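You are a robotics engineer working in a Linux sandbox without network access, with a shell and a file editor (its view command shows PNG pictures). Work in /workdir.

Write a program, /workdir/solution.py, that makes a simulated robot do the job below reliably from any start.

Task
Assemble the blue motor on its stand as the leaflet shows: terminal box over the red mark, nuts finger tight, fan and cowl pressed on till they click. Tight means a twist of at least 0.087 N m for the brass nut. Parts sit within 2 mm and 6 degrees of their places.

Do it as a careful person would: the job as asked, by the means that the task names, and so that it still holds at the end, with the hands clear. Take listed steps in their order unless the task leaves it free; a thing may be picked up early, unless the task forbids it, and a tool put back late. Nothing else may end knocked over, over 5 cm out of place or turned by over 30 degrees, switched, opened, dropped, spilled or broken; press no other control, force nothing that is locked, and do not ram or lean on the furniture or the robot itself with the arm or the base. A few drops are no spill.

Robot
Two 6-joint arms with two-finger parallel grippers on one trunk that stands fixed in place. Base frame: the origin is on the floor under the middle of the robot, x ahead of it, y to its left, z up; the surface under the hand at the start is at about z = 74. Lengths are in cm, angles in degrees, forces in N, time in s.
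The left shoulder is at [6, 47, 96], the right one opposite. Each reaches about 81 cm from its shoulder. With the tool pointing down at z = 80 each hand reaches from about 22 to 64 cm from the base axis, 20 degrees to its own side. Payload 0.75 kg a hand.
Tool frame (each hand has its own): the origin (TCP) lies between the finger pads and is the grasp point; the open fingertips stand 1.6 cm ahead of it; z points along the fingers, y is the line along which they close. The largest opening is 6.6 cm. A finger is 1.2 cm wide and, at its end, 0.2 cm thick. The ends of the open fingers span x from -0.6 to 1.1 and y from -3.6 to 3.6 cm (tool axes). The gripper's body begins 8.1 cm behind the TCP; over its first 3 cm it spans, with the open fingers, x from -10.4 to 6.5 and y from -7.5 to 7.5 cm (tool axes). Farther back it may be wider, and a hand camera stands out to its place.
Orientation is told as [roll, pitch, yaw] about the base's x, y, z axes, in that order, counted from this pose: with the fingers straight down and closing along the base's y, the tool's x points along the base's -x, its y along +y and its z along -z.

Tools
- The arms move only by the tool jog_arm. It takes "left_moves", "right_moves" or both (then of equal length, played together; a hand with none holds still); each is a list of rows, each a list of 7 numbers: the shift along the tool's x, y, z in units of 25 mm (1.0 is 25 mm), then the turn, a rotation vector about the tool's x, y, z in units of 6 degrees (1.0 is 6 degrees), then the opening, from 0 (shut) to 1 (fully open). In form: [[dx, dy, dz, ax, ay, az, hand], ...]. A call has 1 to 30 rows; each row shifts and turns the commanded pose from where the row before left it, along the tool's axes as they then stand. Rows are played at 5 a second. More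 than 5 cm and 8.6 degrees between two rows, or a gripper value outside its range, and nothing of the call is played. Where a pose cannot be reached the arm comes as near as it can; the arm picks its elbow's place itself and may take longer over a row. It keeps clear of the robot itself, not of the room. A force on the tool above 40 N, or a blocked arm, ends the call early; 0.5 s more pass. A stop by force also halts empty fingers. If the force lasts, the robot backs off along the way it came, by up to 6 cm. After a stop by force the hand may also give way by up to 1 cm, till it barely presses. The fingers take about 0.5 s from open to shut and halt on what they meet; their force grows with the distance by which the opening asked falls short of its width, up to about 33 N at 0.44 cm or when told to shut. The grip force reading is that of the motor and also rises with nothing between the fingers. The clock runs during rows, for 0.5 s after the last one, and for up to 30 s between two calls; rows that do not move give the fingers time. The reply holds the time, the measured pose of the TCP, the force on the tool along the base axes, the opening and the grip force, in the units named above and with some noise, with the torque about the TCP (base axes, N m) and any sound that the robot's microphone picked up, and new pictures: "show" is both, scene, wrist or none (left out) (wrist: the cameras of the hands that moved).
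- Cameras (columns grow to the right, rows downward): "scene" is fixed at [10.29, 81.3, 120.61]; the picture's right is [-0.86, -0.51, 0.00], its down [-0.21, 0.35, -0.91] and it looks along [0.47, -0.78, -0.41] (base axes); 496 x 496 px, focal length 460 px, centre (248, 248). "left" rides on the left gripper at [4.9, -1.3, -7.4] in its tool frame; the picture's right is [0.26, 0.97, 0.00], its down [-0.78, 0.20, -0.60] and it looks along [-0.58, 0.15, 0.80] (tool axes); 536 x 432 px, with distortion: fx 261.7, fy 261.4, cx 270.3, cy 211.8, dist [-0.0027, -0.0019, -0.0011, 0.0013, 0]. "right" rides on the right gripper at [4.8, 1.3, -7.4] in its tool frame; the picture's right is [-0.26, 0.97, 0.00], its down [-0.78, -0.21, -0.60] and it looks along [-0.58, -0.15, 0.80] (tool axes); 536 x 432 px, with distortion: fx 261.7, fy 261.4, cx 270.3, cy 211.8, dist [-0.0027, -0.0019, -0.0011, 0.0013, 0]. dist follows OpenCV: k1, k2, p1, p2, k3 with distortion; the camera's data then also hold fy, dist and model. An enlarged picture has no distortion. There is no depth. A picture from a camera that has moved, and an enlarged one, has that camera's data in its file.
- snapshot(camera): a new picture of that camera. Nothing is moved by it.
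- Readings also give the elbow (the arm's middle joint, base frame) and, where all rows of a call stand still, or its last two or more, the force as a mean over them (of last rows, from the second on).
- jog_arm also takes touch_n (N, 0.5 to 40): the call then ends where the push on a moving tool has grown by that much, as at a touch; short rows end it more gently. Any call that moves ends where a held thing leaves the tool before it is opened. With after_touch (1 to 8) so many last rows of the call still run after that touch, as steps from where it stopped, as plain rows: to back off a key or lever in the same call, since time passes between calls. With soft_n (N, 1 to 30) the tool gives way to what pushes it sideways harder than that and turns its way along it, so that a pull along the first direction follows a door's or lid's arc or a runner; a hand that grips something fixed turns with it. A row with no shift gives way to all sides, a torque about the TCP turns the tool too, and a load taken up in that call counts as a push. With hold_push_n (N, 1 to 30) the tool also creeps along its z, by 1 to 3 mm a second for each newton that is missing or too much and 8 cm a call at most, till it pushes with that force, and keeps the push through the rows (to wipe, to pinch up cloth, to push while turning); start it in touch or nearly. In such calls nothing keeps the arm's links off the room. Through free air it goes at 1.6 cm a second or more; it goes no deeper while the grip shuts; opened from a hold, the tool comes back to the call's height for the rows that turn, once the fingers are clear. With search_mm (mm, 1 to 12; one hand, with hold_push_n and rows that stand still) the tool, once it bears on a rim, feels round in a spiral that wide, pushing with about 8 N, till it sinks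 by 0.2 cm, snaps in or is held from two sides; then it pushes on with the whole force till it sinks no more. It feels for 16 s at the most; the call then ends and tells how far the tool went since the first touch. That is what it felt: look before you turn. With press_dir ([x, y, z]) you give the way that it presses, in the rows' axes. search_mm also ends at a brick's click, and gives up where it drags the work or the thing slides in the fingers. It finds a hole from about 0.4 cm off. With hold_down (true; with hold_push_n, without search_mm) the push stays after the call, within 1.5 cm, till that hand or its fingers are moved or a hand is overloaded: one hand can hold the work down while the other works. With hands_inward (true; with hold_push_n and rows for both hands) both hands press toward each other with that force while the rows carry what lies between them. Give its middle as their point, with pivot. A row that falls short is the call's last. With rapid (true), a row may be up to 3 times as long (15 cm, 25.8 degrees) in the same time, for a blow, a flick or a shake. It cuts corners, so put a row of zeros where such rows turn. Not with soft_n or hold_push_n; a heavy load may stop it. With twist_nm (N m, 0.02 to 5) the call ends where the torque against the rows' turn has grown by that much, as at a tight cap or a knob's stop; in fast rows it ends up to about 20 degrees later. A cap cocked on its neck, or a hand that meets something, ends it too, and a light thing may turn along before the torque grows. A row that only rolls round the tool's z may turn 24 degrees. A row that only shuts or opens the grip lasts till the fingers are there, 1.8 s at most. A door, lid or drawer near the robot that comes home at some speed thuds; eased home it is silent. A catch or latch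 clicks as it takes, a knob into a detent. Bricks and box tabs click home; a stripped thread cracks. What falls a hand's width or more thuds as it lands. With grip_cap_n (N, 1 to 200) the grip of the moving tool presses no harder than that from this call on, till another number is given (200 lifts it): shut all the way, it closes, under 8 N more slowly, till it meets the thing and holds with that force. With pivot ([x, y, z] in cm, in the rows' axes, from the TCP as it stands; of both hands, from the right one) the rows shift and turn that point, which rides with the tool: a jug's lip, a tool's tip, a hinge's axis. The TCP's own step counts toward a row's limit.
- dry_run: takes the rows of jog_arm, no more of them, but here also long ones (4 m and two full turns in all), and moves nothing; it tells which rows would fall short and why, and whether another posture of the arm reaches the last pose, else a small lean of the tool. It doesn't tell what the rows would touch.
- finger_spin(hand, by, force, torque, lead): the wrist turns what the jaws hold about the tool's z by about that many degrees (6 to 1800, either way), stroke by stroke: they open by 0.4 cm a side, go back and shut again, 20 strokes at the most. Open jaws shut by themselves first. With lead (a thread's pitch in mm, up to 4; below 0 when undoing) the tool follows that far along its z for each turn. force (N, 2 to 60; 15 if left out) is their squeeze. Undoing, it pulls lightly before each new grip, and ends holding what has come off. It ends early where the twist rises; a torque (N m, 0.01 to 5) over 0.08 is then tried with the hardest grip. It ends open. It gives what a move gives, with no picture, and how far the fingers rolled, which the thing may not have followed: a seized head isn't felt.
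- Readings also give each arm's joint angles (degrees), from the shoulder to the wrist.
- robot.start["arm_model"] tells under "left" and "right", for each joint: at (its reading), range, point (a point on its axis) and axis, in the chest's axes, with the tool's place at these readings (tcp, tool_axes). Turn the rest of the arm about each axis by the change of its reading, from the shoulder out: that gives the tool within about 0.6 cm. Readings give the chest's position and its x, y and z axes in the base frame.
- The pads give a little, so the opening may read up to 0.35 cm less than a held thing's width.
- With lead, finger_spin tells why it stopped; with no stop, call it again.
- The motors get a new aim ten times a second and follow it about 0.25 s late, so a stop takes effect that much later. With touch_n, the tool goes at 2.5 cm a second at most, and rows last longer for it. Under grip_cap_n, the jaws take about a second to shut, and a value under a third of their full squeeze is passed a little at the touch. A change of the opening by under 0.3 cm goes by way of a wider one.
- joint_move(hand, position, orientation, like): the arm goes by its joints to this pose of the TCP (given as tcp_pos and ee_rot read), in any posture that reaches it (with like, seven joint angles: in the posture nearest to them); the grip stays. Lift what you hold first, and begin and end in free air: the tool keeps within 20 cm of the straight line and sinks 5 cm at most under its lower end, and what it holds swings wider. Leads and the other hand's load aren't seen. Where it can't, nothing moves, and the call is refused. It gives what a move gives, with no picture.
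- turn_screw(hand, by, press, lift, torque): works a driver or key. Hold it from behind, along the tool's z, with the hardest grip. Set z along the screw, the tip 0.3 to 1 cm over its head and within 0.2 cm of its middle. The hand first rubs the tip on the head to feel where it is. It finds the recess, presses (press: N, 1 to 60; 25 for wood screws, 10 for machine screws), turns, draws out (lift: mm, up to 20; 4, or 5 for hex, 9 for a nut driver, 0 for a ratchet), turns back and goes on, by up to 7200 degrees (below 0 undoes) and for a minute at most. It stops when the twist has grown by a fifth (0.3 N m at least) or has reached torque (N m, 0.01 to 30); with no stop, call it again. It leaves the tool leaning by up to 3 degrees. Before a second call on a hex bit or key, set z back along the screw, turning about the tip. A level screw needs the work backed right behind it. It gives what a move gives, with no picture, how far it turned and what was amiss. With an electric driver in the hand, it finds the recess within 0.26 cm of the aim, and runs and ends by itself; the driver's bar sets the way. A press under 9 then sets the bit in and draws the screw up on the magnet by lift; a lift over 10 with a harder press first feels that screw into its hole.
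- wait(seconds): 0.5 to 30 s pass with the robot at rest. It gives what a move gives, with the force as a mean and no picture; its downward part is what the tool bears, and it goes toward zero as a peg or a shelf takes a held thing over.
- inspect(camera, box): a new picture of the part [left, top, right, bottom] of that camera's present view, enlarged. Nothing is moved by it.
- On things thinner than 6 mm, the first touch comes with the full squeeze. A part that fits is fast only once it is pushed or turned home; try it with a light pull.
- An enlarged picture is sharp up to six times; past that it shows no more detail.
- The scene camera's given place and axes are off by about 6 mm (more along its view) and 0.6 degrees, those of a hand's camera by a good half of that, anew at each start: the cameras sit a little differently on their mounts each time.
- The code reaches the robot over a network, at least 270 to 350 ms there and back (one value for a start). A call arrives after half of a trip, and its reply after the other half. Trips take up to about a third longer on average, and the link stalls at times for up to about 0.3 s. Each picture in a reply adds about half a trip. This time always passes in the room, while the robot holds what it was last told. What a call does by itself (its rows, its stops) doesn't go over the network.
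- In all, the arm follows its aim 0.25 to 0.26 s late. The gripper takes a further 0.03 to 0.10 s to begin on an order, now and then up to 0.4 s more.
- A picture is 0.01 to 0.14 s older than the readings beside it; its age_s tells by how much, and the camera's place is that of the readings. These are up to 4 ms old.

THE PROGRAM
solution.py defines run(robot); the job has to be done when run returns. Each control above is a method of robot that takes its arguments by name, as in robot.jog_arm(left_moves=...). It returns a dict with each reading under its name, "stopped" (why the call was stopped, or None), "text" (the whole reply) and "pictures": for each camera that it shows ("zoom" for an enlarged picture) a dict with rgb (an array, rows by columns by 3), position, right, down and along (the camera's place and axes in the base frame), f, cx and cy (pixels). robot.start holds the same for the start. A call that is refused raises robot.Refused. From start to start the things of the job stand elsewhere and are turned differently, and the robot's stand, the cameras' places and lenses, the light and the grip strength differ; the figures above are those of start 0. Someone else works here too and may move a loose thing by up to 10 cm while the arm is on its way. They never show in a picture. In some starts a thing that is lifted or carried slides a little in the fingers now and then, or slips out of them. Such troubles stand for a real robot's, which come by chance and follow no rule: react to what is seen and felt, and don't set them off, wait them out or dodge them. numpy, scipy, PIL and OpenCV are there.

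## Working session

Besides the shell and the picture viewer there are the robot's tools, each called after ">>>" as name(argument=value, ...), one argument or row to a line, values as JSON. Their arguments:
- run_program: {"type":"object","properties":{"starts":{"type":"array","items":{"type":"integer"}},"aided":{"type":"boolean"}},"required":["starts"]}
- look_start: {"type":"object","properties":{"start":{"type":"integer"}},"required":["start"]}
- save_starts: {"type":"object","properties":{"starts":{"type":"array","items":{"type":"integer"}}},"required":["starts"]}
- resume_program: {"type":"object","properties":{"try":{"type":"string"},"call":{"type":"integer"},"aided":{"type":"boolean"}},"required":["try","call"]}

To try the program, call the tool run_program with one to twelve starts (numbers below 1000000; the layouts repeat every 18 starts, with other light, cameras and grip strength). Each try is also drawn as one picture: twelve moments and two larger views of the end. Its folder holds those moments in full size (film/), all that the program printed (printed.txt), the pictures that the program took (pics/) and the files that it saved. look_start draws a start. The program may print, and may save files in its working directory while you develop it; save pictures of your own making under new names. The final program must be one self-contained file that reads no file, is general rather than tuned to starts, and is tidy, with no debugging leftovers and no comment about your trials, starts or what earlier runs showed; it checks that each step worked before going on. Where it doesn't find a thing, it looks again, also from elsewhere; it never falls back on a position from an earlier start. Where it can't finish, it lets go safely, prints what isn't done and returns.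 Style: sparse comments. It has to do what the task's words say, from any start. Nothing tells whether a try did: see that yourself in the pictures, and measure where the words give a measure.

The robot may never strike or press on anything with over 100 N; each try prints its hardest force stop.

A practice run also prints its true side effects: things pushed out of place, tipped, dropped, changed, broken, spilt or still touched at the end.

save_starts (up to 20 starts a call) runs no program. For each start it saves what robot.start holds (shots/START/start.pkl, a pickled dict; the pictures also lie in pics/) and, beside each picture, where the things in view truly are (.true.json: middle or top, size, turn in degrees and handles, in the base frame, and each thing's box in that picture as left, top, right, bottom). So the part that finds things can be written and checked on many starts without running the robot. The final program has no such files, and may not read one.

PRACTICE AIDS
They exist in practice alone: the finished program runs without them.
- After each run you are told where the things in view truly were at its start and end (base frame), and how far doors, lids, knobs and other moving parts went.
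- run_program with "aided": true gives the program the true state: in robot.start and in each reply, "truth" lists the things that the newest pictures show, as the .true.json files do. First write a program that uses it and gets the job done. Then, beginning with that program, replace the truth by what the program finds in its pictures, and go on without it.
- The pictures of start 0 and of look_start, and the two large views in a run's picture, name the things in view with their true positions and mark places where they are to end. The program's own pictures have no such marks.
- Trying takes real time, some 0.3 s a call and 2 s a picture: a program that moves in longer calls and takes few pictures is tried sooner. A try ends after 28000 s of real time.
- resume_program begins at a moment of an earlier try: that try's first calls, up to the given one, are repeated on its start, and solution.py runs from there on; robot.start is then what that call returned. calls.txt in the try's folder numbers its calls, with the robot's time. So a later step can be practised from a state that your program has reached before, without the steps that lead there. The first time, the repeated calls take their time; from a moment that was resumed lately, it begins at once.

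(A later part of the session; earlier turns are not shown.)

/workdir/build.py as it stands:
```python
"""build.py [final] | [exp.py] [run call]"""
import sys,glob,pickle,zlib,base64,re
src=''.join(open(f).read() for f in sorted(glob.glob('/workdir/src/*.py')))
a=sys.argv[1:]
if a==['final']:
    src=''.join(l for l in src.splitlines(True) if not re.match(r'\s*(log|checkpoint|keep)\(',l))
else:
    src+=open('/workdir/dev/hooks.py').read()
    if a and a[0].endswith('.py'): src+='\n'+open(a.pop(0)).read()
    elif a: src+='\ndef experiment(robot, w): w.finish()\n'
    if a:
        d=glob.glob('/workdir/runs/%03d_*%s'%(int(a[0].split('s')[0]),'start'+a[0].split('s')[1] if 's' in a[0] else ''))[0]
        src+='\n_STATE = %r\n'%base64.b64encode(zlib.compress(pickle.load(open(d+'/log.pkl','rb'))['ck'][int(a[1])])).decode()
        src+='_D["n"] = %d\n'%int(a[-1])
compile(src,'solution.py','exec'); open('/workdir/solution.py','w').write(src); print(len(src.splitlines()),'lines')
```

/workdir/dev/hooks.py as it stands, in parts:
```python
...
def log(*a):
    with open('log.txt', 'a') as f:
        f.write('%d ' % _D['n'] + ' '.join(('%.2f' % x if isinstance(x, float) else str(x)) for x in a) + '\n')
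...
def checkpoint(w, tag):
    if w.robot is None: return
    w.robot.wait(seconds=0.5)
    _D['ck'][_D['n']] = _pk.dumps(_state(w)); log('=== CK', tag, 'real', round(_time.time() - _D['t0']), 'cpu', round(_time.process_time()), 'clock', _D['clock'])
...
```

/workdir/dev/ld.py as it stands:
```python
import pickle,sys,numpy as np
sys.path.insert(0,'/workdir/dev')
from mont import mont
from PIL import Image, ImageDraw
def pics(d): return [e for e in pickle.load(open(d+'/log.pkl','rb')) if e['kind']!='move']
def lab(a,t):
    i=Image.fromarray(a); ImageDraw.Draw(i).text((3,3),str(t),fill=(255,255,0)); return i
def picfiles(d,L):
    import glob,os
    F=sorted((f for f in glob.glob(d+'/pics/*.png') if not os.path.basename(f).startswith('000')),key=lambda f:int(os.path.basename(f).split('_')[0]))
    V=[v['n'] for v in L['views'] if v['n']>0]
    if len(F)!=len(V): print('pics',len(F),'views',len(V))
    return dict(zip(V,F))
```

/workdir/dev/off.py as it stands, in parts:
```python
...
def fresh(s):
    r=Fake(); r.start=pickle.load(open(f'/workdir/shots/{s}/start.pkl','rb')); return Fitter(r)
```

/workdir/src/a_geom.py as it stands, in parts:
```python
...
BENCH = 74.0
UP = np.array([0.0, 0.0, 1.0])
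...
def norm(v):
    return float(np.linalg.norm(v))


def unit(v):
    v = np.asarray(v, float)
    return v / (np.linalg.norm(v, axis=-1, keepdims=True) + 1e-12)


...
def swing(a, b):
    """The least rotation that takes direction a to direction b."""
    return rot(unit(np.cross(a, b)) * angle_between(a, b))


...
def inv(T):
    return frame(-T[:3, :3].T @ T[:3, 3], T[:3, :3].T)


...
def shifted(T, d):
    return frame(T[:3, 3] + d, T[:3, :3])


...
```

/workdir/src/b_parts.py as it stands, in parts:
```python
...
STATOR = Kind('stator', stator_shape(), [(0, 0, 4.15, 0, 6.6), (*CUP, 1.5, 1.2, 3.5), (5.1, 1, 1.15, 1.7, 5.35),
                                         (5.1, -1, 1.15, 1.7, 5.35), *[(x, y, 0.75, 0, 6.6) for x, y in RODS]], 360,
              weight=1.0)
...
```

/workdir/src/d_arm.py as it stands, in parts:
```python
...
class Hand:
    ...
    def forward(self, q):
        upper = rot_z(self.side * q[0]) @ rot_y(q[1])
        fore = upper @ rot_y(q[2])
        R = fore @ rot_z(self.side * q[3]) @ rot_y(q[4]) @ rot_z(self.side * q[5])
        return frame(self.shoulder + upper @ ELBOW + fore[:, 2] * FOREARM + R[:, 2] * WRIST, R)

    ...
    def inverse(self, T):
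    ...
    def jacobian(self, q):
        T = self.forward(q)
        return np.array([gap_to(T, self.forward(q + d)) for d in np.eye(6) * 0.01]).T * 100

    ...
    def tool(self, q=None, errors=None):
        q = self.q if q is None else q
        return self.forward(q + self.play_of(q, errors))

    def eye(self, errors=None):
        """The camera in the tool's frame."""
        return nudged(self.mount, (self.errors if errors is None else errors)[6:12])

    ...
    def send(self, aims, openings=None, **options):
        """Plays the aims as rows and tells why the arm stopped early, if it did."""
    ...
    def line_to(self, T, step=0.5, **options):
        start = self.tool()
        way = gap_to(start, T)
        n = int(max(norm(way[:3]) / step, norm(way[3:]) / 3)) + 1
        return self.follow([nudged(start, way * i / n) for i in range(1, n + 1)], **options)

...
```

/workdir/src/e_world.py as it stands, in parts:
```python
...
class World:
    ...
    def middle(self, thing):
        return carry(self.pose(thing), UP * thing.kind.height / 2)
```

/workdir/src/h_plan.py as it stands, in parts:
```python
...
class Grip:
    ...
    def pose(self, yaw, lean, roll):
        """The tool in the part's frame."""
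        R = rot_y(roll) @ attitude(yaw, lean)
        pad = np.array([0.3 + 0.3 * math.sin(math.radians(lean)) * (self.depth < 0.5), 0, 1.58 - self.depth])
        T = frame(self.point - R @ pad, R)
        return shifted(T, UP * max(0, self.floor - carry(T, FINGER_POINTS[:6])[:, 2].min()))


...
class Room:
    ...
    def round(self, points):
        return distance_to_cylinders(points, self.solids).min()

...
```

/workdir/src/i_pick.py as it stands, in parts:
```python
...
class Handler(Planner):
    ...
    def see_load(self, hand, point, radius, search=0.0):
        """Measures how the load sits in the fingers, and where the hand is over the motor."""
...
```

```bash
cd /workdir && cut -c1-200 runs/026_start4/moves.txt | sed -n 8,60p
```

```text
171 r rows 7 tcp [47.3  -9.23 79.26] lag [-0.08 -0.05 -0.99  0.19  0.42  0.08] q [ 41.  53.  56.   3.  70. -17.] gap 4.90 F [2. 2. 3.] M [-0.16  0.12  0.04] 
172 r rows 4 tcp [47.25 -9.26 78.5 ] lag [-0.04 -0.34 -1.03  0.14  0.2   0.13] q [ 41.  54.  56.   3.  70. -17.] gap 4.90 F [-6. -5.  1.] M [-0.09  0.08  0.  ] 
173 r rows 3 tcp [47.47 -9.08 78.32] lag [-0.01 -0.42 -1.05  0.17  0.53  0.17] q [ 41.  54.  55.   3.  70. -17.] gap 4.90 F [-10.  -8.   1.] M [ 0.12 -0.19 -0.01] 
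174 r rows 3 tcp [47.48 -9.08 78.34] lag [ 0.   -0.65 -0.56  0.14  0.03  0.37] q [ 41.  55.  54.   3.  71. -18.] gap 4.12 F [-2. -2.  3.] M [-0.33  0.04  0.06] 
175 r rows 11 tcp [47.04 -9.5  78.59] lag [ 0.02 -2.18 -1.06  0.07  0.17  0.12] q [ 41.  55.  54.   3.  73. -17.] gap 4.11 F [-8. -7. -9.] M [ 0.07 -0.38 -0.03] 
177 r rows 11 tcp [46.84 -9.69 79.22] lag [-0.01 -3.58 -1.04  0.17  0.15  0.15] q [ 41.  55.  53.   3.  76. -17.] gap 4.11 F [ -1.  -0. -14.] M [ 0.   -0.3  -0.02] 
179 r rows 6 tcp [46.77 -9.76 79.67] lag [ 0.01 -4.07 -1.17  0.11  0.21  0.08] q [ 41.  55.  52.   3.  77. -17.] gap 4.11 F [  3.   2. -16.] M [ 0.1  -0.37 -0.02] 
181 r rows 6 tcp [46.84 -9.71 80.4 ] lag [ 0.02 -4.53 -0.82  0.1   0.05  0.08] q [ 41.  54.  51.   3.  79. -17.] gap 4.11 F [  3.   3. -16.] M [ 0.07 -0.4  -0.04] 
183 r rows 6 tcp [46.84 -9.72 81.  ] lag [ 0.02 -4.88 -0.93  0.1   0.16  0.08] q [ 41.  54.  50.   3.  80. -17.] gap 4.11 F [  6.   6. -17.] M [ 0.08 -0.37 -0.01] 
185 r rows 6 tcp [47.12 -9.49 81.07] lag [ 0.02 -4.29  0.07  0.19 -0.35 -0.05] q [ 41.  54.  50.   3.  79. -17.] gap 4.11 F [ 17.  15. -13.] M [-0.26 -0.08 -0.01] 
187 r rows 6 tcp [47.15 -9.46 80.61] lag [ 0.03 -3.67 -0.05  0.15 -0.32 -0.13] q [ 41.  54.  51.   3.  78. -17.] gap 4.11 F [ 13.  11. -12.] M [-0.24 -0.03 -0.02] 
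189 r rows 6 tcp [47.2  -9.41 80.21] lag [ 0.03 -2.96 -0.24  0.18 -0.22 -0.13] q [ 41.  54.  52.   3.  76. -17.] gap 4.11 F [ 11.   9. -11.] M [-0.23 -0.11 -0.02] 
191 r rows 6 tcp [47.32 -9.29 79.96] lag [ 0.02 -2.26 -0.11  0.19 -0.34 -0.05] q [ 41.  54.  53.   3.  75. -17.] gap 4.11 F [ 4.  4. -8.] M [-0.28 -0.08 -0.04] 
193 r rows 6 tcp [47.41 -9.23 79.55] lag [ 0.03 -1.59 -0.24  0.21 -0.25 -0.04] q [ 41.  54.  53.   3.  74. -17.] gap 4.11 F [ 2.  2. -6.] M [-0.27 -0.07  0.  ] 
195 r rows 6 tcp [47.33 -9.27 78.49] lag [ 0.01 -1.6  -0.35  0.25 -0.22  0.02] q [ 41.  55.  54.   3.  72. -17.] gap 4.11 F [-6. -5. -6.] M [-0.14 -0.17  0.01] 
197 r rows 6 tcp [47.45 -9.14 78.31] lag [ 0.05 -0.94  0.02  0.11 -0.77  0.38] q [ 41.  55.  54.   3.  72. -18.] gap 4.11 F [4. 4. 7.] M [-0.32  0.22  0.03] 
199 r rows 3 tcp [47.56 -9.04 78.15] lag [ 0.05 -0.9  -0.39  0.11  0.21  0.22] q [ 41.  55.  54.   3.  71. -17.] gap 4.62 F [5. 4. 2.] M [-0.14  0.13 -0.02] 
200 r rows 6 tcp [47.15 -9.42 78.85] lag [ 0.06 -2.41 -1.04  0.01  0.6   0.2 ] q [ 41.  54.  54.   3.  73. -17.] gap 4.62 F [ 0.  1. -4.] M [ 0.14 -0.13  0.  ] 
201 r rows 8 tcp [47.51 -9.11 92.17] lag [-0.04 -2.31  0.02  0.09 -0.14  0.19] q [ 41.  47.  42.   3.  90. -17.] gap 6.60 F [13. 12.  2.] M [-0.16  0.15  0.01] 
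203 r rows 7 tcp [47.6  -9.32 83.  ] lag [ 0.04 -0.16 -0.5  -0.07  0.3   0.24] q [ 41.  50.  54.   3.  75. -17.] gap 4.80 F [2. 1. 4.] M [-0.14  0.19 -0.01] 
205 r rows 9 tcp [47.47 -9.43 81.59] lag [ 0.22 -0.03 -0.7  -0.06  0.35  0.33] q [ 41.  51.  56.   3.  73. -17.] gap 4.80 F [0. 0. 3.] M [-0.12  0.16 -0.01] 
206 r rows 5 tcp [47.34 -9.32 80.67] lag [ 0.23 -0.19 -0.79 -0.08  0.28  0.24] q [ 41.  52.  56.   3.  72. -16.] gap 4.80 F [-2. -3.  1.] M [-0.12  0.18  0.01] 
207 r rows 4 tcp [47.3  -9.32 80.25] lag [ 0.22  0.02 -1.23 -0.03  0.34  0.22] q [ 41.  52.  56.   3.  72. -16.] gap 4.80 F [-4. -3.  2.] M [-0.1   0.17  0.  ] 
208 r rows 3 tcp [47.35 -9.19 80.08] lag [ 0.11 -0.11 -1.32  0.09  0.48  0.08] q [ 41.  53.  55.   3.  72. -16.] gap 4.80 F [-9. -8.  1.] M [ 0.19 -0.14 -0.02] 
209 r rows 3 tcp [47.39 -9.19 80.1 ] lag [ 0.18 -0.42 -0.68 -0.03 -0.13  0.37] q [ 41.  53.  54.   3.  73. -17.] gap 4.02 F [-5. -6.  2.] M [0.17 0.67 0.08] 
210 r rows 11 tcp [47.2  -9.48 80.48] lag [ 0.13 -1.88 -1.07  0.34  0.4  -0.17] q [ 41.  53.  54.   3.  75. -16.] gap 3.93 F [-4. -4. -9.] M [-0.03 -0.35 -0.03] 
212 r rows 11 tcp [46.99 -9.65 81.26] lag [ 0.09 -3.04 -1.23  0.39  0.39 -0.01] q [ 41.  53.  52.   3.  78. -16.] gap 3.93 F [ -3.  -2. -12.] M [ 0.03 -0.39 -0.03] 
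214 r rows 6 tcp [47.08 -9.55 82.16] lag [ 0.08 -3.48 -0.57  0.35 -0.02 -0.02] q [ 41.  53.  51.   3.  80. -16.] gap 3.93 F [  1.   0. -13.] M [-0.01 -0.43 -0.01] 
216 r rows 6 tcp [47.   -9.57 82.67] lag [ 0.07 -3.84 -0.84  0.25  0.16 -0.  ] q [ 41.  53.  50.   3.  81. -16.] gap 3.93 F [  4.   3. -14.] M [ 0.   -0.44 -0.04] 
218 r rows 6 tcp [47.15 -9.48 83.67] lag [ 0.1  -4.1  -0.32  0.25 -0.08 -0.08] q [ 41.  53.  48.   3.  83. -16.] gap 3.93 F [  3.   4. -13.] M [-0.01 -0.42  0.  ] 
220 r rows 6 tcp [47.27 -9.37 83.39] lag [ 0.09 -3.68  0.28  0.28 -0.47 -0.12] q [ 41.  53.  49.   3.  82. -16.] gap 3.93 F [ 12.  11. -11.] M [-0.3  -0.11  0.03] 
222 r rows 6 tcp [47.27 -9.34 82.9 ] lag [ 0.08 -3.13  0.22  0.25 -0.49 -0.22] q [ 41.  52.  50.   3.  80. -16.] gap 3.93 F [ 10.   8. -10.] M [-0.3  -0.12 -0.02] 
224 r rows 6 tcp [47.23 -9.36 82.18] lag [ 0.07 -2.61 -0.21  0.27 -0.24 -0.23] q [ 41.  52.  51.   3.  78. -16.] gap 3.93 F [ 8.  6. -9.] M [-0.29 -0.11 -0.04] 
226 r rows 6 tcp [47.35 -9.25 81.96] lag [ 0.06 -2.02  0.19  0.31 -0.6  -0.17] q [ 41.  52.  52.   3.  77. -16.] gap 3.93 F [ 2.  2. -7.] M [-0.32 -0.17 -0.03] 
228 r rows 6 tcp [47.36 -9.22 81.37] lag [ 0.06 -1.48 -0.05  0.31 -0.47 -0.17] q [ 41.  53.  53.   3.  76. -16.] gap 3.93 F [ 0.  0. -6.] M [-0.29 -0.13  0.02] 
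230 r rows 6 tcp [47.27 -9.27 80.38] lag [ 0.05 -1.19 -0.6   0.28 -0.14 -0.16] q [ 41.  53.  54.   3.  74. -16.] gap 3.93 F [ 1.  1. -5.] M [-0.31 -0.09  0.  ] 
232 r rows 6 tcp [47.4  -9.19 80.12] lag [ 0.2  -0.68 -0.11 -0.05 -0.73  0.45] q [ 41.  53.  54.   3.  74. -17.] gap 3.93 F [-3. -4.  4.] M [-0.09  0.31  0.08] 
234 r rows 3 tcp [47.51 -9.08 79.95] lag [ 0.16 -0.65 -0.52  0.06  0.3   0.03] q [ 41.  53.  54.   3.  73. -16.] gap 4.52 F [-1. -1.  1.] M [ 0.14 -0.11  0.  ] 
235 r rows 6 tcp [47.14 -9.47 80.52] lag [ 0.17 -2.42 -0.91  0.11  0.43  0.04] q [ 41.  53.  53.   3.  76. -16.] gap 4.52 F [ 1.  0. -5.] M [ 0.18 -0.14 -0.02] 
```

```bash
cd /workdir && cat dev/off.py; cat > dev/t15.py <<'E'
exec(open('/workdir/dev/off.py').read())
import re,glob
w=fresh(4); R=[]
for f in sorted(glob.glob('/workdir/runs/0[12]*/moves.txt')):
    for l in open(f):
        m=re.match(r'(\d+) (\w) rows \d+ tcp \[(.*?)\] lag \[(.*?)\] q \[(.*?)\] gap (\S+) F \[(.*?)\] M \[(.*?)\] (.*)',l)
        if not m or m[9].strip(): continue
        v=lambda s: np.array(s.split(),float)
        h=w.hands['left' if m[2]=='l' else 'right']; q=v(m[5]); J=h.jacobian(q); J[:3]*=57.3/100
        tau=J.T@np.r_[v(m[7]),v(m[8])]; R.append((int(f.split('/')[-2][:3]),int(m[1]),m[2]=='l',*q,*v(m[4]),*tau,norm(v(m[7]))))
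R=np.array(R); print(len(R))
for j in range(6):
  for side in (0,1):
    S=R[R[:,2]==side]; q=np.radians(S[:,3:9]); A=np.c_[S[:,9+j],np.ones(len(S)),np.sin(q[:,1]+.2),np.sin(q[:,1]+q[:,2]),np.sin(q[:,1]+q[:,2]+q[:,4])]
    if j not in (1,2,4): A=A[:,:2]
    else: A=A[:,[0,2,3,4]]
    c=np.linalg.lstsq(A,S[:,15+j],rcond=None)[0]; print(j,side,c,np.std(A@c-S[:,15+j]).round(2),np.percentile(S[:,15+j],[0,3,50,97,100]))
for r in R[(R[:,0]==26)&(R[:,1]>200)|(R[:,0]>26)&(R[:,1]>173)]: print(r[:2],r[4:6],r[[10,11,13]],r[[16,17,19]],r[-1].round())
E
python dev/t15.py
```

```text
"""offline replay helpers"""
import glob,pickle,time,os,sys
for _f in sorted(glob.glob('/workdir/src/*.py'))+['/workdir/dev/hooks.py']: exec(compile(open(_f).read(),_f,'exec'))
sys.path.insert(0,'/workdir/dev')
from ld import lab,mont,Image,picfiles
def log(*a): pass
class Run:
    def __init__(s,name):
        s.d=glob.glob('/workdir/runs/'+name)[0]; s.L=pickle.load(open(s.d+'/log.pkl','rb')); s.V={v['n']:v for v in s.L['views']}; s.F=picfiles(s.d,s.L)
    def world(s,n): return restore(Fitter,None,pickle.loads(s.V[n]['state'] if n in s.V else s.L['ck'][n]))
    def view(s,w,n):
        e=s.V[n]; st=pickle.loads(e['state'])
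        for k,h in w.hands.items(): h.q,h.gap=st['hands'][k]['q'],st['hands'][k]['gap']
        f=s.F[n]; v=w.view(e['name'],dict(e['pic'],rgb=np.array(Image.open(f).convert('RGB')))); v.n=n; return v
def truth_of(s):
    import re
    blk=open('/workdir/truth_all.txt').read().split('--- ')[1:][s%18]; out=[]
    for l in blk.strip().split('\n')[1:]:
        a=[eval(t) for t in re.findall(r'\[[^\]]*\]',l)]; out.append((l.split('[')[0].strip(),np.array(a[0]),float(l.split(']')[2].split()[0])))
    return out
class Fake: pass
def fresh(s):
    r=Fake(); r.start=pickle.load(open(f'/workdir/shots/{s}/start.pkl','rb')); return Fitter(r)
1121
0 0 [-0.93 -0.02] 0.3 [-0.72 -0.55  0.03  0.48  0.88]
0 1 [-0.11  0.01] 0.33 [-1.29 -0.65  0.01  0.64  1.27]
1 0 [ -1.12  -1.22   0.35 -48.88] 1.58 [-4.53 -2.29  1.    7.95  9.3 ]
1 1 [-0.6  -1.57  0.37  0.58] 1.06 [-4.12 -1.86 -0.25  1.94  8.22]
2 0 [ -2.82  -1.4   -0.37 -32.6 ] 1.38 [-3.82 -2.91  0.85  3.97  5.32]
2 1 [-0.3   0.45 -0.64 -0.2 ] 1.59 [-4.02 -3.13 -0.59  2.89  4.01]
3 0 [-0.86 -0.02] 0.17 [-0.56 -0.48 -0.09  0.19  0.29]
3 1 [-0.13 -0.  ] 0.12 [-0.44 -0.23  0.01  0.22  0.4 ]
4 0 [ 1.88 -1.02  0.82 18.05] 1.5 [-4.55 -3.58 -0.3   2.33  2.66]
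4 1 [-0.24 -0.55  0.16 -0.01] 1.18 [-3.37 -2.74 -0.13  2.27  2.9 ]
5 0 [-0.06  0.  ] 0.03 [-0.09 -0.06  0.01  0.05  0.06]
5 1 [-0. -0.] 0.03 [-0.09 -0.06 -0.    0.06  0.08]
[ 26. 201.] [47. 42.] [-2.31  0.02 -0.14] [-1.5  -3.82 -3.32] 18.0
[ 26. 203.] [50. 54.] [-0.16 -0.5   0.3 ] [-2.29 -1.53 -0.21] 5.0
[ 26. 205.] [51. 56.] [-0.03 -0.7   0.35] [-1.47 -0.66  0.2 ] 3.0
[ 26. 206.] [52. 56.] [-0.19 -0.79  0.28] [0.19 0.95 0.91] 4.0
[ 26. 207.] [52. 56.] [ 0.02 -1.23  0.34] [-0.15  1.08  1.19] 5.0
[ 26. 208.] [53. 55.] [-0.11 -1.32  0.48] [1.13 3.   2.17] 12.0
[ 26. 209.] [53. 54.] [-0.42 -0.68 -0.13] [0.46 2.03 1.94] 8.0
[ 26. 210.] [53. 54.] [-1.88 -1.07  0.4 ] [5.62 3.9  0.81] 11.0
[ 26. 212.] [53. 52.] [-3.04 -1.23  0.39] [6.86 4.03 0.27] 13.0
[ 26. 214.] [53. 51.] [-3.48 -0.57 -0.02] [ 6.76  3.08 -0.66] 13.0
[ 26. 216.] [53. 50.] [-3.84 -0.84  0.16] [ 6.76  2.24 -1.53] 15.0
[ 26. 218.] [53. 48.] [-4.1  -0.32 -0.08] [ 6.32  2.08 -1.47] 14.0
[ 26. 220.] [53. 49.] [-3.68  0.28 -0.47] [ 4.13 -1.07 -3.28] 20.0
[ 26. 222.] [52. 50.] [-3.13  0.22 -0.49] [ 4.12 -0.38 -2.52] 16.0
[ 26. 224.] [52. 51.] [-2.61 -0.21 -0.24] [ 3.88  0.04 -1.92] 13.0
[ 26. 226.] [52. 52.] [-2.02  0.19 -0.6 ] [ 3.63  1.33 -0.51] 8.0
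[ 26. 228.] [53. 53.] [-1.48 -0.05 -0.47] [3.43 1.78 0.05] 6.0
[ 26. 230.] [53. 54.] [-1.19 -0.6  -0.14] [ 2.71  1.15 -0.17] 5.0
[ 26. 232.] [53. 54.] [-0.68 -0.11 -0.73] [-1.19  0.56  1.29] 6.0
[ 26. 234.] [53. 54.] [-0.65 -0.52  0.3 ] [-0.52 -0.06  0.11] 2.0
[ 26. 235.] [53. 53.] [-2.42 -0.91  0.43] [ 2.45  0.97 -0.41] 5.0
[ 27. 174.] [53. 55.] [-0.15 -1.43  0.58] [1.24 3.2  2.31] 13.0
[ 27. 175.] [53. 54.] [-0.48 -0.82 -0.01] [0.53 2.31 2.08] 9.0
[ 27. 176.] [53. 52.] [-5.91 -1.1   0.21] [ 8.63  1.05 -3.54] 25.0
[ 28. 174.] [52. 55.] [-0.06 -1.51  0.52] [0.54 2.65 2.23] 12.0
[ 28. 175.] [52. 55.] [-2.3  -0.73  0.32] [ 1.08 -0.89 -1.48] 8.0
[ 28. 176.] [52. 55.] [-1.91 -0.36 -0.21] [-0.4  -2.5  -2.09] 11.0
[ 28. 177.] [52. 55.] [-1.73 -0.08 -0.33] [-0.38 -1.73 -1.33] 8.0
[ 28. 178.] [52. 56.] [-1.69  0.15 -0.43] [-0.87 -2.61 -1.91] 11.0
[ 28. 179.] [52. 56.] [-1.71  0.09 -0.36] [-1.43 -2.89 -1.91] 11.0
[ 28. 180.] [52. 56.] [-1.53 -0.04 -0.26] [-1.17 -2.44 -1.59] 9.0
[ 28. 181.] [52. 57.] [-1.52 -0.08 -0.22] [-0.92 -1.7  -1.15] 6.0
[ 28. 182.] [51. 55.] [-6.55 -1.19 -0.02] [ 9.3   0.61 -4.16] 29.0
```

```bash
cd /workdir && cat > dev/t15.py <<'E'
exec(open('/workdir/dev/off.py').read())
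import re,glob
w=fresh(4); R=[]
for f in sorted(glob.glob('/workdir/runs/0[2]*/moves.txt')):
    for l in open(f):
        m=re.match(r'(\d+) (\w) rows \d+ tcp \[(.*?)\] lag \[(.*?)\] q \[(.*?)\] gap (\S+) F \[(.*?)\] M \[(.*?)\] (.*)',l)
        if not m or m[9].strip(): continue
        v=lambda s: np.array(s.split(),float)
        h=w.hands['left' if m[2]=='l' else 'right']; q=v(m[5]); J=h.jacobian(q); J[:3]*=57.3/100
        R.append((int(f.split('/')[-2][:3]),int(m[1]),m[2],q,v(m[4]),J,v(m[7]),v(m[8])))
for side in 'rl':
 S=[r for r in R if r[2]==side and (side=='l' or r[0]>=26)]
 for wt in (0,.03,.1,.2,.3,.5,1,3):
  A=[];b=[]
  for r in S:
    q=np.radians(r[3]); P=np.linalg.pinv(r[5][:3].T) if wt==0 else (np.linalg.inv(r[5]@r[5].T+np.eye(6)*(wt/10)**2)@r[5])[:3]
    A.append(np.c_[P[:,[0,1,2,4]]*r[4][[0,1,2,4]],P[:,1]*np.sin(q[1]+.2),P[:,2]*np.sin(q[1]+q[2])]); b.append(r[6])
  A=np.concatenate(A);b=np.concatenate(b); c=np.linalg.lstsq(A,b,rcond=None)[0]; print(side,wt,c,np.std(A@c-b).round(2),b.std().round(2))
  if wt==0 and side=='r':
    for r,p in list(zip(S,(A@c).reshape(-1,3)))[-42::2]: print(r[:2],r[4][[1,2,4]],r[6],p.round())
E
python dev/t15.py
```

```text
r 0 [-1.12 -2.49 -6.89 -3.76 -2.46 -4.04] 3.02 6.74
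(26, 203) [-0.16 -0.5   0.3 ] [2. 1. 4.] [2. 1. 2.]
(26, 206) [-0.19 -0.79  0.28] [-2. -3.  1.] [-2. -2.  2.]
(26, 208) [-0.11 -1.32  0.48] [-9. -8.  1.] [-7. -6.  3.]
(26, 210) [-1.88 -1.07  0.4 ] [-4. -4. -9.] [-1. -1. -6.]
(26, 214) [-3.48 -0.57 -0.02] [  1.   0. -13.] [  5.   4. -12.]
(26, 218) [-4.1  -0.32 -0.08] [  3.   4. -13.] [  8.   7. -14.]
(26, 222) [-3.13  0.22 -0.49] [ 10.   8. -10.] [10.  9. -9.]
(26, 226) [-2.02  0.19 -0.6 ] [ 2.  2. -7.] [ 6.  6. -3.]
(26, 230) [-1.19 -0.6  -0.14] [ 1.  1. -5.] [-1. -1. -1.]
(26, 234) [-0.65 -0.52  0.3 ] [-1. -1.  1.] [ 2.  2. -0.]
(27, 166) [-0.39 -0.62 -0.3 ] [-3. -3.  1.] [-3. -3.  2.]
(27, 170) [-0.17 -0.37 -0.03] [2. 0. 3.] [0. 0. 3.]
(27, 173) [-0.32 -1.06  0.17] [-5. -5.  2.] [-6. -5.  3.]
(27, 175) [-0.48 -0.82 -0.01] [-7. -6.  2.] [-4. -3.  2.]
(28, 166) [-0.39 -0.71 -0.31] [-4. -4.  2.] [-4. -4.  2.]
(28, 170) [-0.04 -0.65  0.25] [2. 1. 3.] [-1. -1.  3.]
(28, 173) [-0.16 -1.11  0.4 ] [-1. -1.  2.] [-5. -4.  3.]
(28, 175) [-2.3  -0.73  0.32] [ 5.  4. -4.] [ 4.  3. -8.]
(28, 177) [-1.73 -0.08 -0.33] [ 6.  5. -1.] [ 5.  5. -3.]
(28, 179) [-1.71  0.09 -0.36] [8. 7. 0.] [ 6.  6. -3.]
(28, 181) [-1.52 -0.08 -0.22] [4. 4. 0.] [ 5.  5. -3.]
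r 0.03 [-0.88 -0.85 -1.59  2.08  0.81  0.03] 4.02 6.74
r 0.1 [-0.88 -0.87 -1.6   2.09  0.79  0.02] 4.01 6.74
r 0.2 [-0.88 -0.91 -1.65  2.12  0.73 -0.02] 3.99 6.74
r 0.3 [-0.88 -0.97 -1.73  2.16  0.62 -0.07] 3.94 6.74
r 0.5 [-0.89 -1.16 -1.93  2.2   0.3  -0.22] 3.81 6.74
r 1 [-0.93 -1.9  -2.63  1.56 -0.95 -0.8 ] 3.42 6.74
r 3 [ -1.39  -4.24 -11.56  -1.35  -4.2   -7.59] 3.43 6.74
l 0 [-0.16 -1.82 -0.6   0.78 -2.25 -0.22] 2.84 3.42
l 0.03 [-0.17 -0.77  0.08 -0.78 -0.54  0.2 ] 2.84 3.42
l 0.1 [-0.17 -0.79  0.06 -0.79 -0.55  0.2 ] 2.83 3.42
l 0.2 [-0.17 -0.86 -0.   -0.79 -0.58  0.2 ] 2.79 3.42
l 0.3 [-0.18 -0.95 -0.07 -0.81 -0.62  0.19] 2.76 3.42
l 0.5 [-0.18 -1.16 -0.22 -0.85 -0.74  0.18] 2.72 3.42
l 1 [-0.2  -1.63 -0.6  -0.86 -1.18  0.05] 2.75 3.42
l 3 [-0.33 -3.11 -3.44 -1.01 -2.8  -1.02] 2.89 3.42
```

```bash
cd /workdir && cat dev/steps.py > dev/x8.py; cat >> dev/x8.py <<'E'
def experiment(robot, w):
    h = w.hands['right']
    def go(d1, d2, d4=0, n=4, rest=3):
        a = h.inverse(h.aim); d = np.array([0, d1, d2, 0, -d1 - d2 + d4, 0])
        why = h.send([h.forward(a + d * min(1, (i + 1) / n)) for i in range(n + rest)])
        log('go', d1, d2, d4, 'q', h.q[[1, 2, 4]], 'lag', (h.inverse(h.aim) - h.q)[[1, 2, 4]], 'F', h.force, norm(h.force), 'r', norm((h.tool()[:3, 3] - h.shoulder)[:2]), 'z', h.tool()[2, 3], why)
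        assert not why
    go(0, 0, rest=10)
    go(0, -4)
    go(-1, 0); go(-1, 0)
    go(2, 0)
    for i in range(3): go(0, 0, 6, 6)
    for i in range(4): go(-2, 0)
    for i in range(4): go(-4, 6, -4, 8)
E
python build.py dev/x8.py 28 184
```

```text
1575 lines
```

>>> resume_program(
  try="028_start4",
  call=184,
)

```text
start 4: the program ran to its end; ended at 344 s after 3 calls; force stops 1, the hardest at 40 N; side effects: mo stator is still touched; mo stator does not stay where it was left; picture: runs/029_start4/film.png
truly, at the start (base frame, cm): rotor middle [45.7, 30.3, 80.7], turned -137.0 degrees; spacer ring middle [32.2, 43.7, 75.9], turned -78.0 degrees; ball bearing middle [33.0, 37.7, 75.4], turned -78.0 degrees; ball bearing middle [34.2, 31.8, 75.4], turned -78.0 degrees; stator middle [45.7, -6.6, 77.3], turned 56.0 degrees; end shield middle [28.5, 10.2, 75.1], turned -34.0 degrees; run capacitor middle [28.4, -4.9, 76.6], turned 180.0 degrees; tie rod washer middle [35.7, 45.6, 76.0], turned -78.0 degrees; tie rod washer middle [36.7, 40.9, 76.0], turned -78.0 degrees; tie rod washer middle [37.6, 36.2, 76.0], turned -78.0 degrees; tie rod washer middle [38.6, 31.5, 76.0], turned -78.0 degrees; cooling fan middle [51.1, 41.8, 75.0], turned -102.0 degrees; fan cowl middle [54.4, -25.3, 76.1], turned -66.0 degrees; brass nut middle [27.9, 44.0, 75.5], turned -78.0 degrees; brass nut middle [28.8, 39.3, 75.5], turned -61.0 degrees; brass nut middle [29.8, 34.6, 75.5], turned -44.0 degrees
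truly, at the end (base frame, cm): rotor middle [44.6, 12.9, 81.5], turned -152.0 degrees; ball bearing middle [33.0, 37.7, 75.4], turned -78.0 degrees; ball bearing middle [44.6, 13.0, 78.9], turned -93.0 degrees; stator middle [45.7, -6.6, 80.4], turned 56.0 degrees; end shield middle [28.5, 10.2, 75.1], turned -34.0 degrees; run capacitor middle [28.4, -4.9, 76.6], turned 180.0 degrees; tie rod washer middle [35.7, 45.6, 76.0], turned -78.0 degrees; tie rod washer middle [36.7, 40.9, 76.0], turned -78.0 degrees; tie rod washer middle [37.6, 36.2, 76.0], turned -78.0 degrees; tie rod washer middle [38.6, 31.5, 76.0], turned -78.0 degrees; cooling fan middle [51.1, 41.8, 75.0], turned -102.0 degrees; fan cowl middle [54.4, -25.3, 76.1], turned -66.0 degrees; brass nut middle [27.9, 44.0, 75.5], turned -78.0 degrees; brass nut middle [28.8, 39.3, 75.5], turned -61.0 degrees; brass nut middle [29.8, 34.6, 75.5], turned -44.0 degrees; brass nut middle [30.7, 29.9, 75.5], turned -27.0 degrees
Traceback (most recent call last):
  File "solution.py", line 1533, in run
    experiment(r, w)
    ~~~~~~~~~~^^^^^^
  File "solution.py", line 1568, in experiment
    go(-1, 0); go(-1, 0)
    ~~^^^^^^^
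  File "solution.py", line 1565, in go
    assert not why
           ^^^^^^^
AssertionError
```

```bash
cd /workdir && cut -c1-230 runs/029_start4/log.txt | head -32
```

```text
185 go 0 0 0 q [51.21 54.65 74.09] lag [-6.31 -0.96 -0.15] F [ 16.86  14.47 -20.83] 30.46 r 56.00 z 81.61 None
186 go 0 -4 0 q [51.03 50.72 78.01] lag [-6.13 -1.03 -0.08] F [ 13.79  12.13 -19.51] 26.79 r 56.54 z 83.79 None
187   ! jog_arm stops so far: 1, the hardest at 40 N / stopped in row 7 (right hand): the force on the tool passed its limit at 40 N (the readings are from after the stop); the commanded pose is now the measured one
187 go -1 0 0 q [51.33 50.51 79.02] lag [-0.  0.  0.] F [ 22.95  19.95 -21.3 ] 37.13 r 56.22 z 83.60 stopped in row 7 (right hand): the force on the tool passed its limit at 40 N (the readings are from after the stop); the command
187 Traceback (most recent call last):
  File "solution.py", line 1533, in run
    experiment(r, w)
    ~~~~~~~~~~^^^^^^
  File "solution.py", line 1568, in experiment
    go(-1, 0); go(-1, 0)
    ~~^^^^^^^
  File "solution.py", line 1565, in go
    assert not why
           ^^^^^^^
AssertionError

187 END real 25 cpu 1 clock 344.20
```

```bash
cd /workdir && cat dev/steps.py > dev/x8.py; cat >> dev/x8.py <<'E'
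def experiment(robot, w):
    h = w.hands['right']
    def go(d1, d2, d4=0, n=4, rest=3):
        a = h.inverse(h.aim); d = np.array([0, d1, d2, 0, -d1 - d2 + d4, 0])
        why = h.send([h.forward(a + d * min(1, (i + 1) / n)) for i in range(n + rest)]); T = h.tool()
        log('go', d1, d2, d4, 'q', h.q[[1, 2, 4]], 'lag', (h.inverse(h.aim) - h.q)[[1, 2, 4]], 'F', h.force.round(), norm(h.force), 'r', norm((T[:3, 3] - h.shoulder)[:2]), 'rw', norm((T[:3, 3] - 20 * T[:3, 2] - h.shoulder)[:2]), 'z', T[2, 3], why)
        assert not why
    go(3.3, -5)
    for i in range(5):
        go(0, 0, 6, 6)
        q = h.q[1]; go(-2.3, 0)
        if h.q[1] < q - 0.8: break
        go(2.3, 0)
    for i in range(6):
        if (h.inverse(h.aim) - h.q)[1] < -5.3: break
        go(-2, 4, 0, 6)
    for i in range(8):
        if (h.inverse(h.aim) - h.q)[1] < -5.3: break
        go(-2, 4, -7, 8)
E
python build.py dev/x8.py 28 184; grep -E "^1(4[0-9]|3[5-9]) l" runs/023_start4/moves.txt | cut -c1-170 | head -8
```

```text
1580 lines
135 l rows 3 tcp [44.5  12.68 90.74] lag [-0.07 -1.6   0.34  0.03 -0.48  0.09] q [41. 36. 65.  2. 78. -6.] gap 0.94 F [ 2. -2. -2.] M [0.04 0.13 0.  ] 
137 l rows 3 tcp [44.36 12.83 90.14] lag [-0.05 -1.67 -0.13  0.05 -0.17  0.11] q [41. 36. 66.  2. 77. -6.] gap 0.94 F [ 6. -5. -2.] M [ 0.04  0.03 -0.01] 
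138 l rows 4 tcp [44.34 12.82 89.9 ] lag [-0.07 -1.47  0.1   0.05 -0.49  0.09] q [41. 36. 67.  2. 77. -6.] gap 0.94 F [ 4. -4. -1.] M [ 0.12  0.15 -0.02] 
139 l rows 4 tcp [44.35 12.81 89.71] lag [-0.06 -1.24  0.17  0.03 -0.59  0.  ] q [41. 36. 67.  2. 76. -6.] gap 0.94 F [ 3. -2. -1.] M [ 0.11  0.17 -0.01] 
140 l rows 4 tcp [44.33 12.8  89.34] lag [-0.08 -1.11  0.06  0.02 -0.49 -0.01] q [41. 36. 68.  2. 75. -6.] gap 0.94 F [ 1. -2. -0.] M [ 0.13  0.13 -0.02] 
141 l rows 3 tcp [44.31 12.82 89.08] lag [-0.07 -0.94  0.02  0.01 -0.53 -0.  ] q [41. 36. 68.  2. 75. -6.] gap 0.94 F [ 0. -1. -0.] M [0.14 0.15 0.03] 
142 l rows 3 tcp [44.29 12.86 88.76] lag [-0.05 -0.76 -0.19  0.01 -0.41  0.02] q [41. 36. 69.  2. 74. -6.] gap 0.94 F [ 1. -1. -1.] M [0.1  0.11 0.02] 
143 l rows 4 tcp [44.34 12.84 88.36] lag [-0.06 -0.77 -0.04  0.09 -0.44 -0.02] q [41. 37. 69.  2. 74. -6.] gap 0.94 F [ 1. -1. -0.] M [0.1  0.11 0.03] 
```

>>> resume_program(
  try="028_start4",
  call=184,
)

```text
start 4: the program ran to its end; ended at 381 s after 18 calls; force stops 0; side effects: mo stator is still touched; picture: runs/030_start4/film.png
truly, at the start (base frame, cm): rotor middle [45.7, 30.3, 80.7], turned -137.0 degrees; spacer ring middle [32.2, 43.7, 75.9], turned -78.0 degrees; ball bearing middle [33.0, 37.7, 75.4], turned -78.0 degrees; ball bearing middle [34.2, 31.8, 75.4], turned -78.0 degrees; stator middle [45.7, -6.6, 77.3], turned 56.0 degrees; end shield middle [28.5, 10.2, 75.1], turned -34.0 degrees; run capacitor middle [28.4, -4.9, 76.6], turned 180.0 degrees; tie rod washer middle [35.7, 45.6, 76.0], turned -78.0 degrees; tie rod washer middle [36.7, 40.9, 76.0], turned -78.0 degrees; tie rod washer middle [37.6, 36.2, 76.0], turned -78.0 degrees; tie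 rod washer middle [38.6, 31.5, 76.0], turned -78.0 degrees; cooling fan middle [51.1, 41.8, 75.0], turned -102.0 degrees; fan cowl middle [54.4, -25.3, 76.1], turned -66.0 degrees; brass nut middle [27.9, 44.0, 75.5], turned -78.0 degrees; brass nut middle [28.8, 39.3, 75.5], turned -61.0 degrees; brass nut middle [29.8, 34.6, 75.5], turned -44.0 degrees
truly, at the end (base frame, cm): rotor middle [44.6, 12.9, 81.5], turned -152.0 degrees; ball bearing middle [33.0, 37.7, 75.4], turned -78.0 degrees; ball bearing middle [44.6, 13.0, 78.9], turned -93.0 degrees; stator middle [37.1, -14.3, 80.9], turned 57.0 degrees; end shield middle [28.5, 10.2, 75.1], turned -34.0 degrees; run capacitor middle [28.4, -4.9, 76.6], turned 180.0 degrees; tie rod washer middle [35.7, 45.6, 76.0], turned -78.0 degrees; tie rod washer middle [36.7, 40.9, 76.0], turned -78.0 degrees; tie rod washer middle [37.6, 36.2, 76.0], turned -78.0 degrees; tie rod washer middle [38.6, 31.5, 76.0], turned -78.0 degrees; cooling fan middle [51.1, 41.8, 75.0], turned -102.0 degrees; fan cowl middle [54.4, -25.3, 76.1], turned -66.0 degrees; brass nut middle [27.9, 44.0, 75.5], turned -78.0 degrees; brass nut middle [28.8, 39.3, 75.5], turned -61.0 degrees; brass nut middle [29.8, 34.6, 75.5], turned -44.0 degrees; brass nut middle [30.7, 29.9, 75.5], turned -27.0 degrees
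```

```bash
cd /workdir && cut -c1-230 runs/030_start4/log.txt | head -42
```

```text
185 go 3.30 -5 0 q [51.2  49.9  75.82] lag [-3.   -1.22 -0.19] F [  1.   1. -12.] 11.80 r 57.64 rw 56.69 z 84.06 None
186 go 0 0 6 q [51.14 49.6  81.33] lag [-2.94 -0.91  0.31] F [ -2.  -1. -11.] 11.66 r 55.87 rw 56.71 z 84.27 None
187 go -2.30 0 0 q [51.09 49.38 83.67] lag [-5.19 -0.69  0.26] F [ 14.  12. -16.] 24.58 r 55.16 rw 56.73 z 84.48 None
188 go 2.30 0 0 q [51.   49.44 81.86] lag [-2.8  -0.75 -0.23] F [ -1.  -1. -10.] 10.45 r 55.78 rw 56.71 z 84.50 None
189 go 0 0 6 q [51.   49.42 87.22] lag [-2.8  -0.73  0.41] F [  1.   1. -11.] 11.31 r 53.93 rw 56.71 z 84.68 None
190 go -2.30 0 0 q [50.89 49.33 89.63] lag [-4.99 -0.64  0.3 ] F [ 12.  11. -16.] 22.86 r 53.16 rw 56.71 z 84.96 None
191 go 2.30 0 0 q [50.87 49.41 87.38] lag [-2.67 -0.73  0.26] F [ 5.  4. -9.] 11.41 r 53.90 rw 56.69 z 84.81 None
192 go 0 0 6 q [50.81 49.42 92.98] lag [-2.61 -0.74  0.65] F [ -1.  -0. -11.] 10.91 r 51.98 rw 56.69 z 85.23 None
193 go -2.30 0 0 q [50.78 49.36 95.15] lag [-4.88 -0.67  0.78] F [ 16.  15. -15.] 26.64 r 51.28 rw 56.69 z 85.47 None
194 go 2.30 0 0 q [50.69 49.43 93.33] lag [-2.49 -0.74  0.3 ] F [  7.   6. -10.] 13.20 r 51.89 rw 56.67 z 85.37 None
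195 go 0 0 6 q [50.68 49.47 98.77] lag [-2.48 -0.78  0.86] F [  4.   4. -11.] 12.03 r 50.05 rw 56.66 z 85.90 None
196 go -2.30 0 0 q [ 50.58  49.51 100.95] lag [-4.68 -0.82  0.98] F [ 14.  13. -15.] 24.29 r 49.34 rw 56.65 z 86.23 None
197 go 2.30 0 0 q [50.57 49.46 99.19] lag [-2.37 -0.77  0.44] F [  4.   3. -10.] 10.52 r 49.93 rw 56.65 z 86.05 None
198 go 0 0 6 q [ 50.51  49.33 104.9 ] lag [-2.31 -0.64  0.73] F [ -3.  -3. -10.] 11.26 r 48.15 rw 56.65 z 86.91 None
199 go -2.30 0 0 q [ 50.44  49.16 107.25] lag [-4.54 -0.47  0.68] F [  7.   6. -15.] 17.76 r 47.50 rw 56.66 z 87.39 None
200 go 2.30 0 0 q [ 50.38  48.96 105.51] lag [-2.18 -0.28  0.12] F [-2. -1. -9.] 9.07 r 48.13 rw 56.66 z 87.25 None
201 go -2 4 0 q [ 50.42  52.56 103.18] lag [-4.22  0.12  0.46] F [ 16.  14. -12.] 24.13 r 47.36 rw 56.30 z 85.55 None
202 go -2 4 0 q [ 50.35  56.93 100.99] lag [-6.15 -0.24  0.65] F [ 26.  22. -19.] 39.00 r 46.10 rw 55.69 z 83.76 None
202 END real 39 cpu 1 clock 380.60
```

```bash
cd /workdir
cat dev/steps.py > dev/x8.py; cat >> dev/x8.py <<'E'
def experiment(robot, w):
    h = w.hands['right']
    def tell(*a):
        T = h.tool(); log(*a, 'q', h.q[[1, 2, 4]], 'lag', (h.inverse(h.aim) - h.q)[[1, 2, 4]], 'F', h.force.round(), 'r', norm((T[:3, 3] - h.shoulder)[:2]), 'rw', norm((T[:3, 3] - 20 * T[:3, 2] - h.shoulder)[:2]), 'z', T[2, 3])
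    def go(d1, d2, d4=0, n=4, rest=3):
        a = h.inverse(h.aim); d = np.array([0, d1, d2, 0, -d1 - d2 + d4, 0])
        why = h.send([h.forward(a + d * min(1, (i + 1) / n)) for i in range(n + rest)]); tell('go', d1, d2, d4)
        assert not why
    STATOR.weight = 0
    T = shifted(h.tool(), UP * (BENCH - w.pose(h.load)[2, 3])); out = unit((T[:3, 3] - h.shoulder) * [1, 1, 0])
    T[:3, :3] = swing(w.pose(h.load)[:3, 2], UP) @ T[:3, :3]
    assert not h.line_to(T); tell('down')
    for d in (2, 5, 10, 15):
        why = h.line_to(shifted(T, -out * d)); tell('drag'); assert not why
    w.see_load(h, w.middle(h.load), 8, 0.4); checkpoint(w, 'near')
    go(-1.5, -7, 0, 8)
    for i in range(7):
        q = h.q[1]; go(-4.6 - (h.inverse(h.aim) - h.q)[1], 0, 0, 6, 5)
        if h.q[1] > q - 0.3: break
        go(-1.5, 0, 0, 4, 5)
        go(9, -10, 0, 10)
E
python build.py dev/x8.py 28 184
```

```text
1582 lines
```

>>> resume_program(
  try="028_start4",
  call=184,
)

```text
start 4: the program ran to its end; ended at 385 s after 18 calls; force stops 0; side effects: mo stator is still touched; picture: runs/031_start4/film.png
truly, at the start (base frame, cm): rotor middle [45.7, 30.3, 80.7], turned -137.0 degrees; spacer ring middle [32.2, 43.7, 75.9], turned -78.0 degrees; ball bearing middle [33.0, 37.7, 75.4], turned -78.0 degrees; ball bearing middle [34.2, 31.8, 75.4], turned -78.0 degrees; stator middle [45.7, -6.6, 77.3], turned 56.0 degrees; end shield middle [28.5, 10.2, 75.1], turned -34.0 degrees; run capacitor middle [28.4, -4.9, 76.6], turned 180.0 degrees; tie rod washer middle [35.7, 45.6, 76.0], turned -78.0 degrees; tie rod washer middle [36.7, 40.9, 76.0], turned -78.0 degrees; tie rod washer middle [37.6, 36.2, 76.0], turned -78.0 degrees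; tie rod washer middle [38.6, 31.5, 76.0], turned -78.0 degrees; cooling fan middle [51.1, 41.8, 75.0], turned -102.0 degrees; fan cowl middle [54.4, -25.3, 76.1], turned -66.0 degrees; brass nut middle [27.9, 44.0, 75.5], turned -78.0 degrees; brass nut middle [28.8, 39.3, 75.5], turned -61.0 degrees; brass nut middle [29.8, 34.6, 75.5], turned -44.0 degrees
truly, at the end (base frame, cm): rotor middle [44.6, 12.9, 81.5], turned -152.0 degrees; ball bearing middle [33.0, 37.7, 75.4], turned -78.0 degrees; ball bearing middle [44.6, 13.0, 78.9], turned -93.0 degrees; stator middle [41.6, -10.3, 83.9], turned 57.0 degrees; end shield middle [28.5, 10.2, 75.1], turned -34.0 degrees; run capacitor middle [28.4, -4.9, 76.6], turned 180.0 degrees; tie rod washer middle [35.7, 45.6, 76.0], turned -78.0 degrees; tie rod washer middle [36.7, 40.9, 76.0], turned -78.0 degrees; tie rod washer middle [37.6, 36.2, 76.0], turned -78.0 degrees; tie rod washer middle [38.6, 31.5, 76.0], turned -78.0 degrees; cooling fan middle [51.1, 41.8, 75.0], turned -102.0 degrees; fan cowl middle [54.4, -25.3, 76.1], turned -66.0 degrees; brass nut middle [27.9, 44.0, 75.5], turned -78.0 degrees; brass nut middle [28.8, 39.3, 75.5], turned -61.0 degrees; brass nut middle [29.8, 34.6, 75.5], turned -44.0 degrees; brass nut middle [30.7, 29.9, 75.5], turned -27.0 degrees
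```

```bash
cd /workdir && cut -c1-200 $(ls -d runs/* | tail -1)/log.txt | head -42
```

```text
185 down q [51.32 56.94 70.95] lag [-2.47  0.18 -0.49] F [9. 8. 0.] r 55.91 rw 55.76 z 80.36
186 drag q [46.7  65.95 65.96] lag [-2.35  0.11  0.15] F [12. 10. -4.] r 54.11 rw 53.75 z 80.36
187 drag q [40.9  77.15 60.43] lag [-2.3   0.22  0.23] F [11. 10. -4.] r 51.19 rw 50.79 z 80.36
188 drag q [32.51 93.04 53.22] lag [-2.05  0.09 -0.01] F [10.  7. -7.] r 46.05 rw 45.75 z 80.37
189 drag q [ 25.21 106.44  47.14] lag [-1.94  0.21 -0.15] F [ 8.  7. -6.] r 41.09 rw 40.80 z 80.41
190   fit right stator 0.77/0.49 stand 0.62/0.06 d [ 0.    0.02  0.03 -0.03  0.12  0.42]
191 === CK near real 16 cpu 1 clock 350.90
192 go -1.50 -7 0 q [ 24.81 100.76  55.28] lag [-3.03 -1.11  0.21] F [  1.   1. -16.] r 42.21 rw 42.63 z 83.05
193 go -1.57 0 0 q [ 23.41 100.55  56.88] lag [-3.2  -0.9   0.18] F [  2.   2. -15.] r 42.09 rw 42.50 z 84.19
194 go -1.50 0 0 q [ 21.81 100.51  58.43] lag [-3.1  -0.86  0.13] F [  2.   2. -15.] r 41.88 rw 42.27 z 85.38
195 go 9 -10 0 q [28.89 90.48 59.73] lag [-1.18 -0.83 -0.17] F [-7. -6. -8.] r 46.27 rw 46.07 z 84.42
196 go -3.42 0 0 q [27.53 90.44 62.79] lag [-3.24 -0.79  0.19] F [  5.   4. -14.] r 45.48 rw 45.87 z 85.53
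197 go -1.50 0 0 q [26.05 90.39 64.21] lag [-3.26 -0.74  0.27] F [  5.   4. -14.] r 45.27 rw 45.62 z 86.74
198 go 9 -10 0 q [33.02 80.81 65.25] lag [-1.23 -1.16  0.23] F [-8. -7. -9.] r 49.19 rw 48.99 z 85.52
199 go -3.37 0 0 q [32.13 80.41 68.97] lag [-3.71 -0.75 -0.12] F [  2.   2. -15.] r 48.28 rw 48.92 z 86.48
200 go -1.50 0 0 q [30.47 80.3  70.56] lag [-3.55 -0.64 -0.21] F [  3.   3. -14.] r 48.04 rw 48.62 z 87.95
201 go 9 -10 0 q [37.37 70.57 71.51] lag [-1.45 -0.92 -0.16] F [-9. -8. -9.] r 51.76 rw 51.68 z 86.70
202 go -3.15 0 0 q [37.3  70.17 74.61] lag [-4.54 -0.52 -0.11] F [  8.   7. -15.] r 50.89 rw 51.73 z 86.98
202 END real 44 cpu 1 clock 384.90
```

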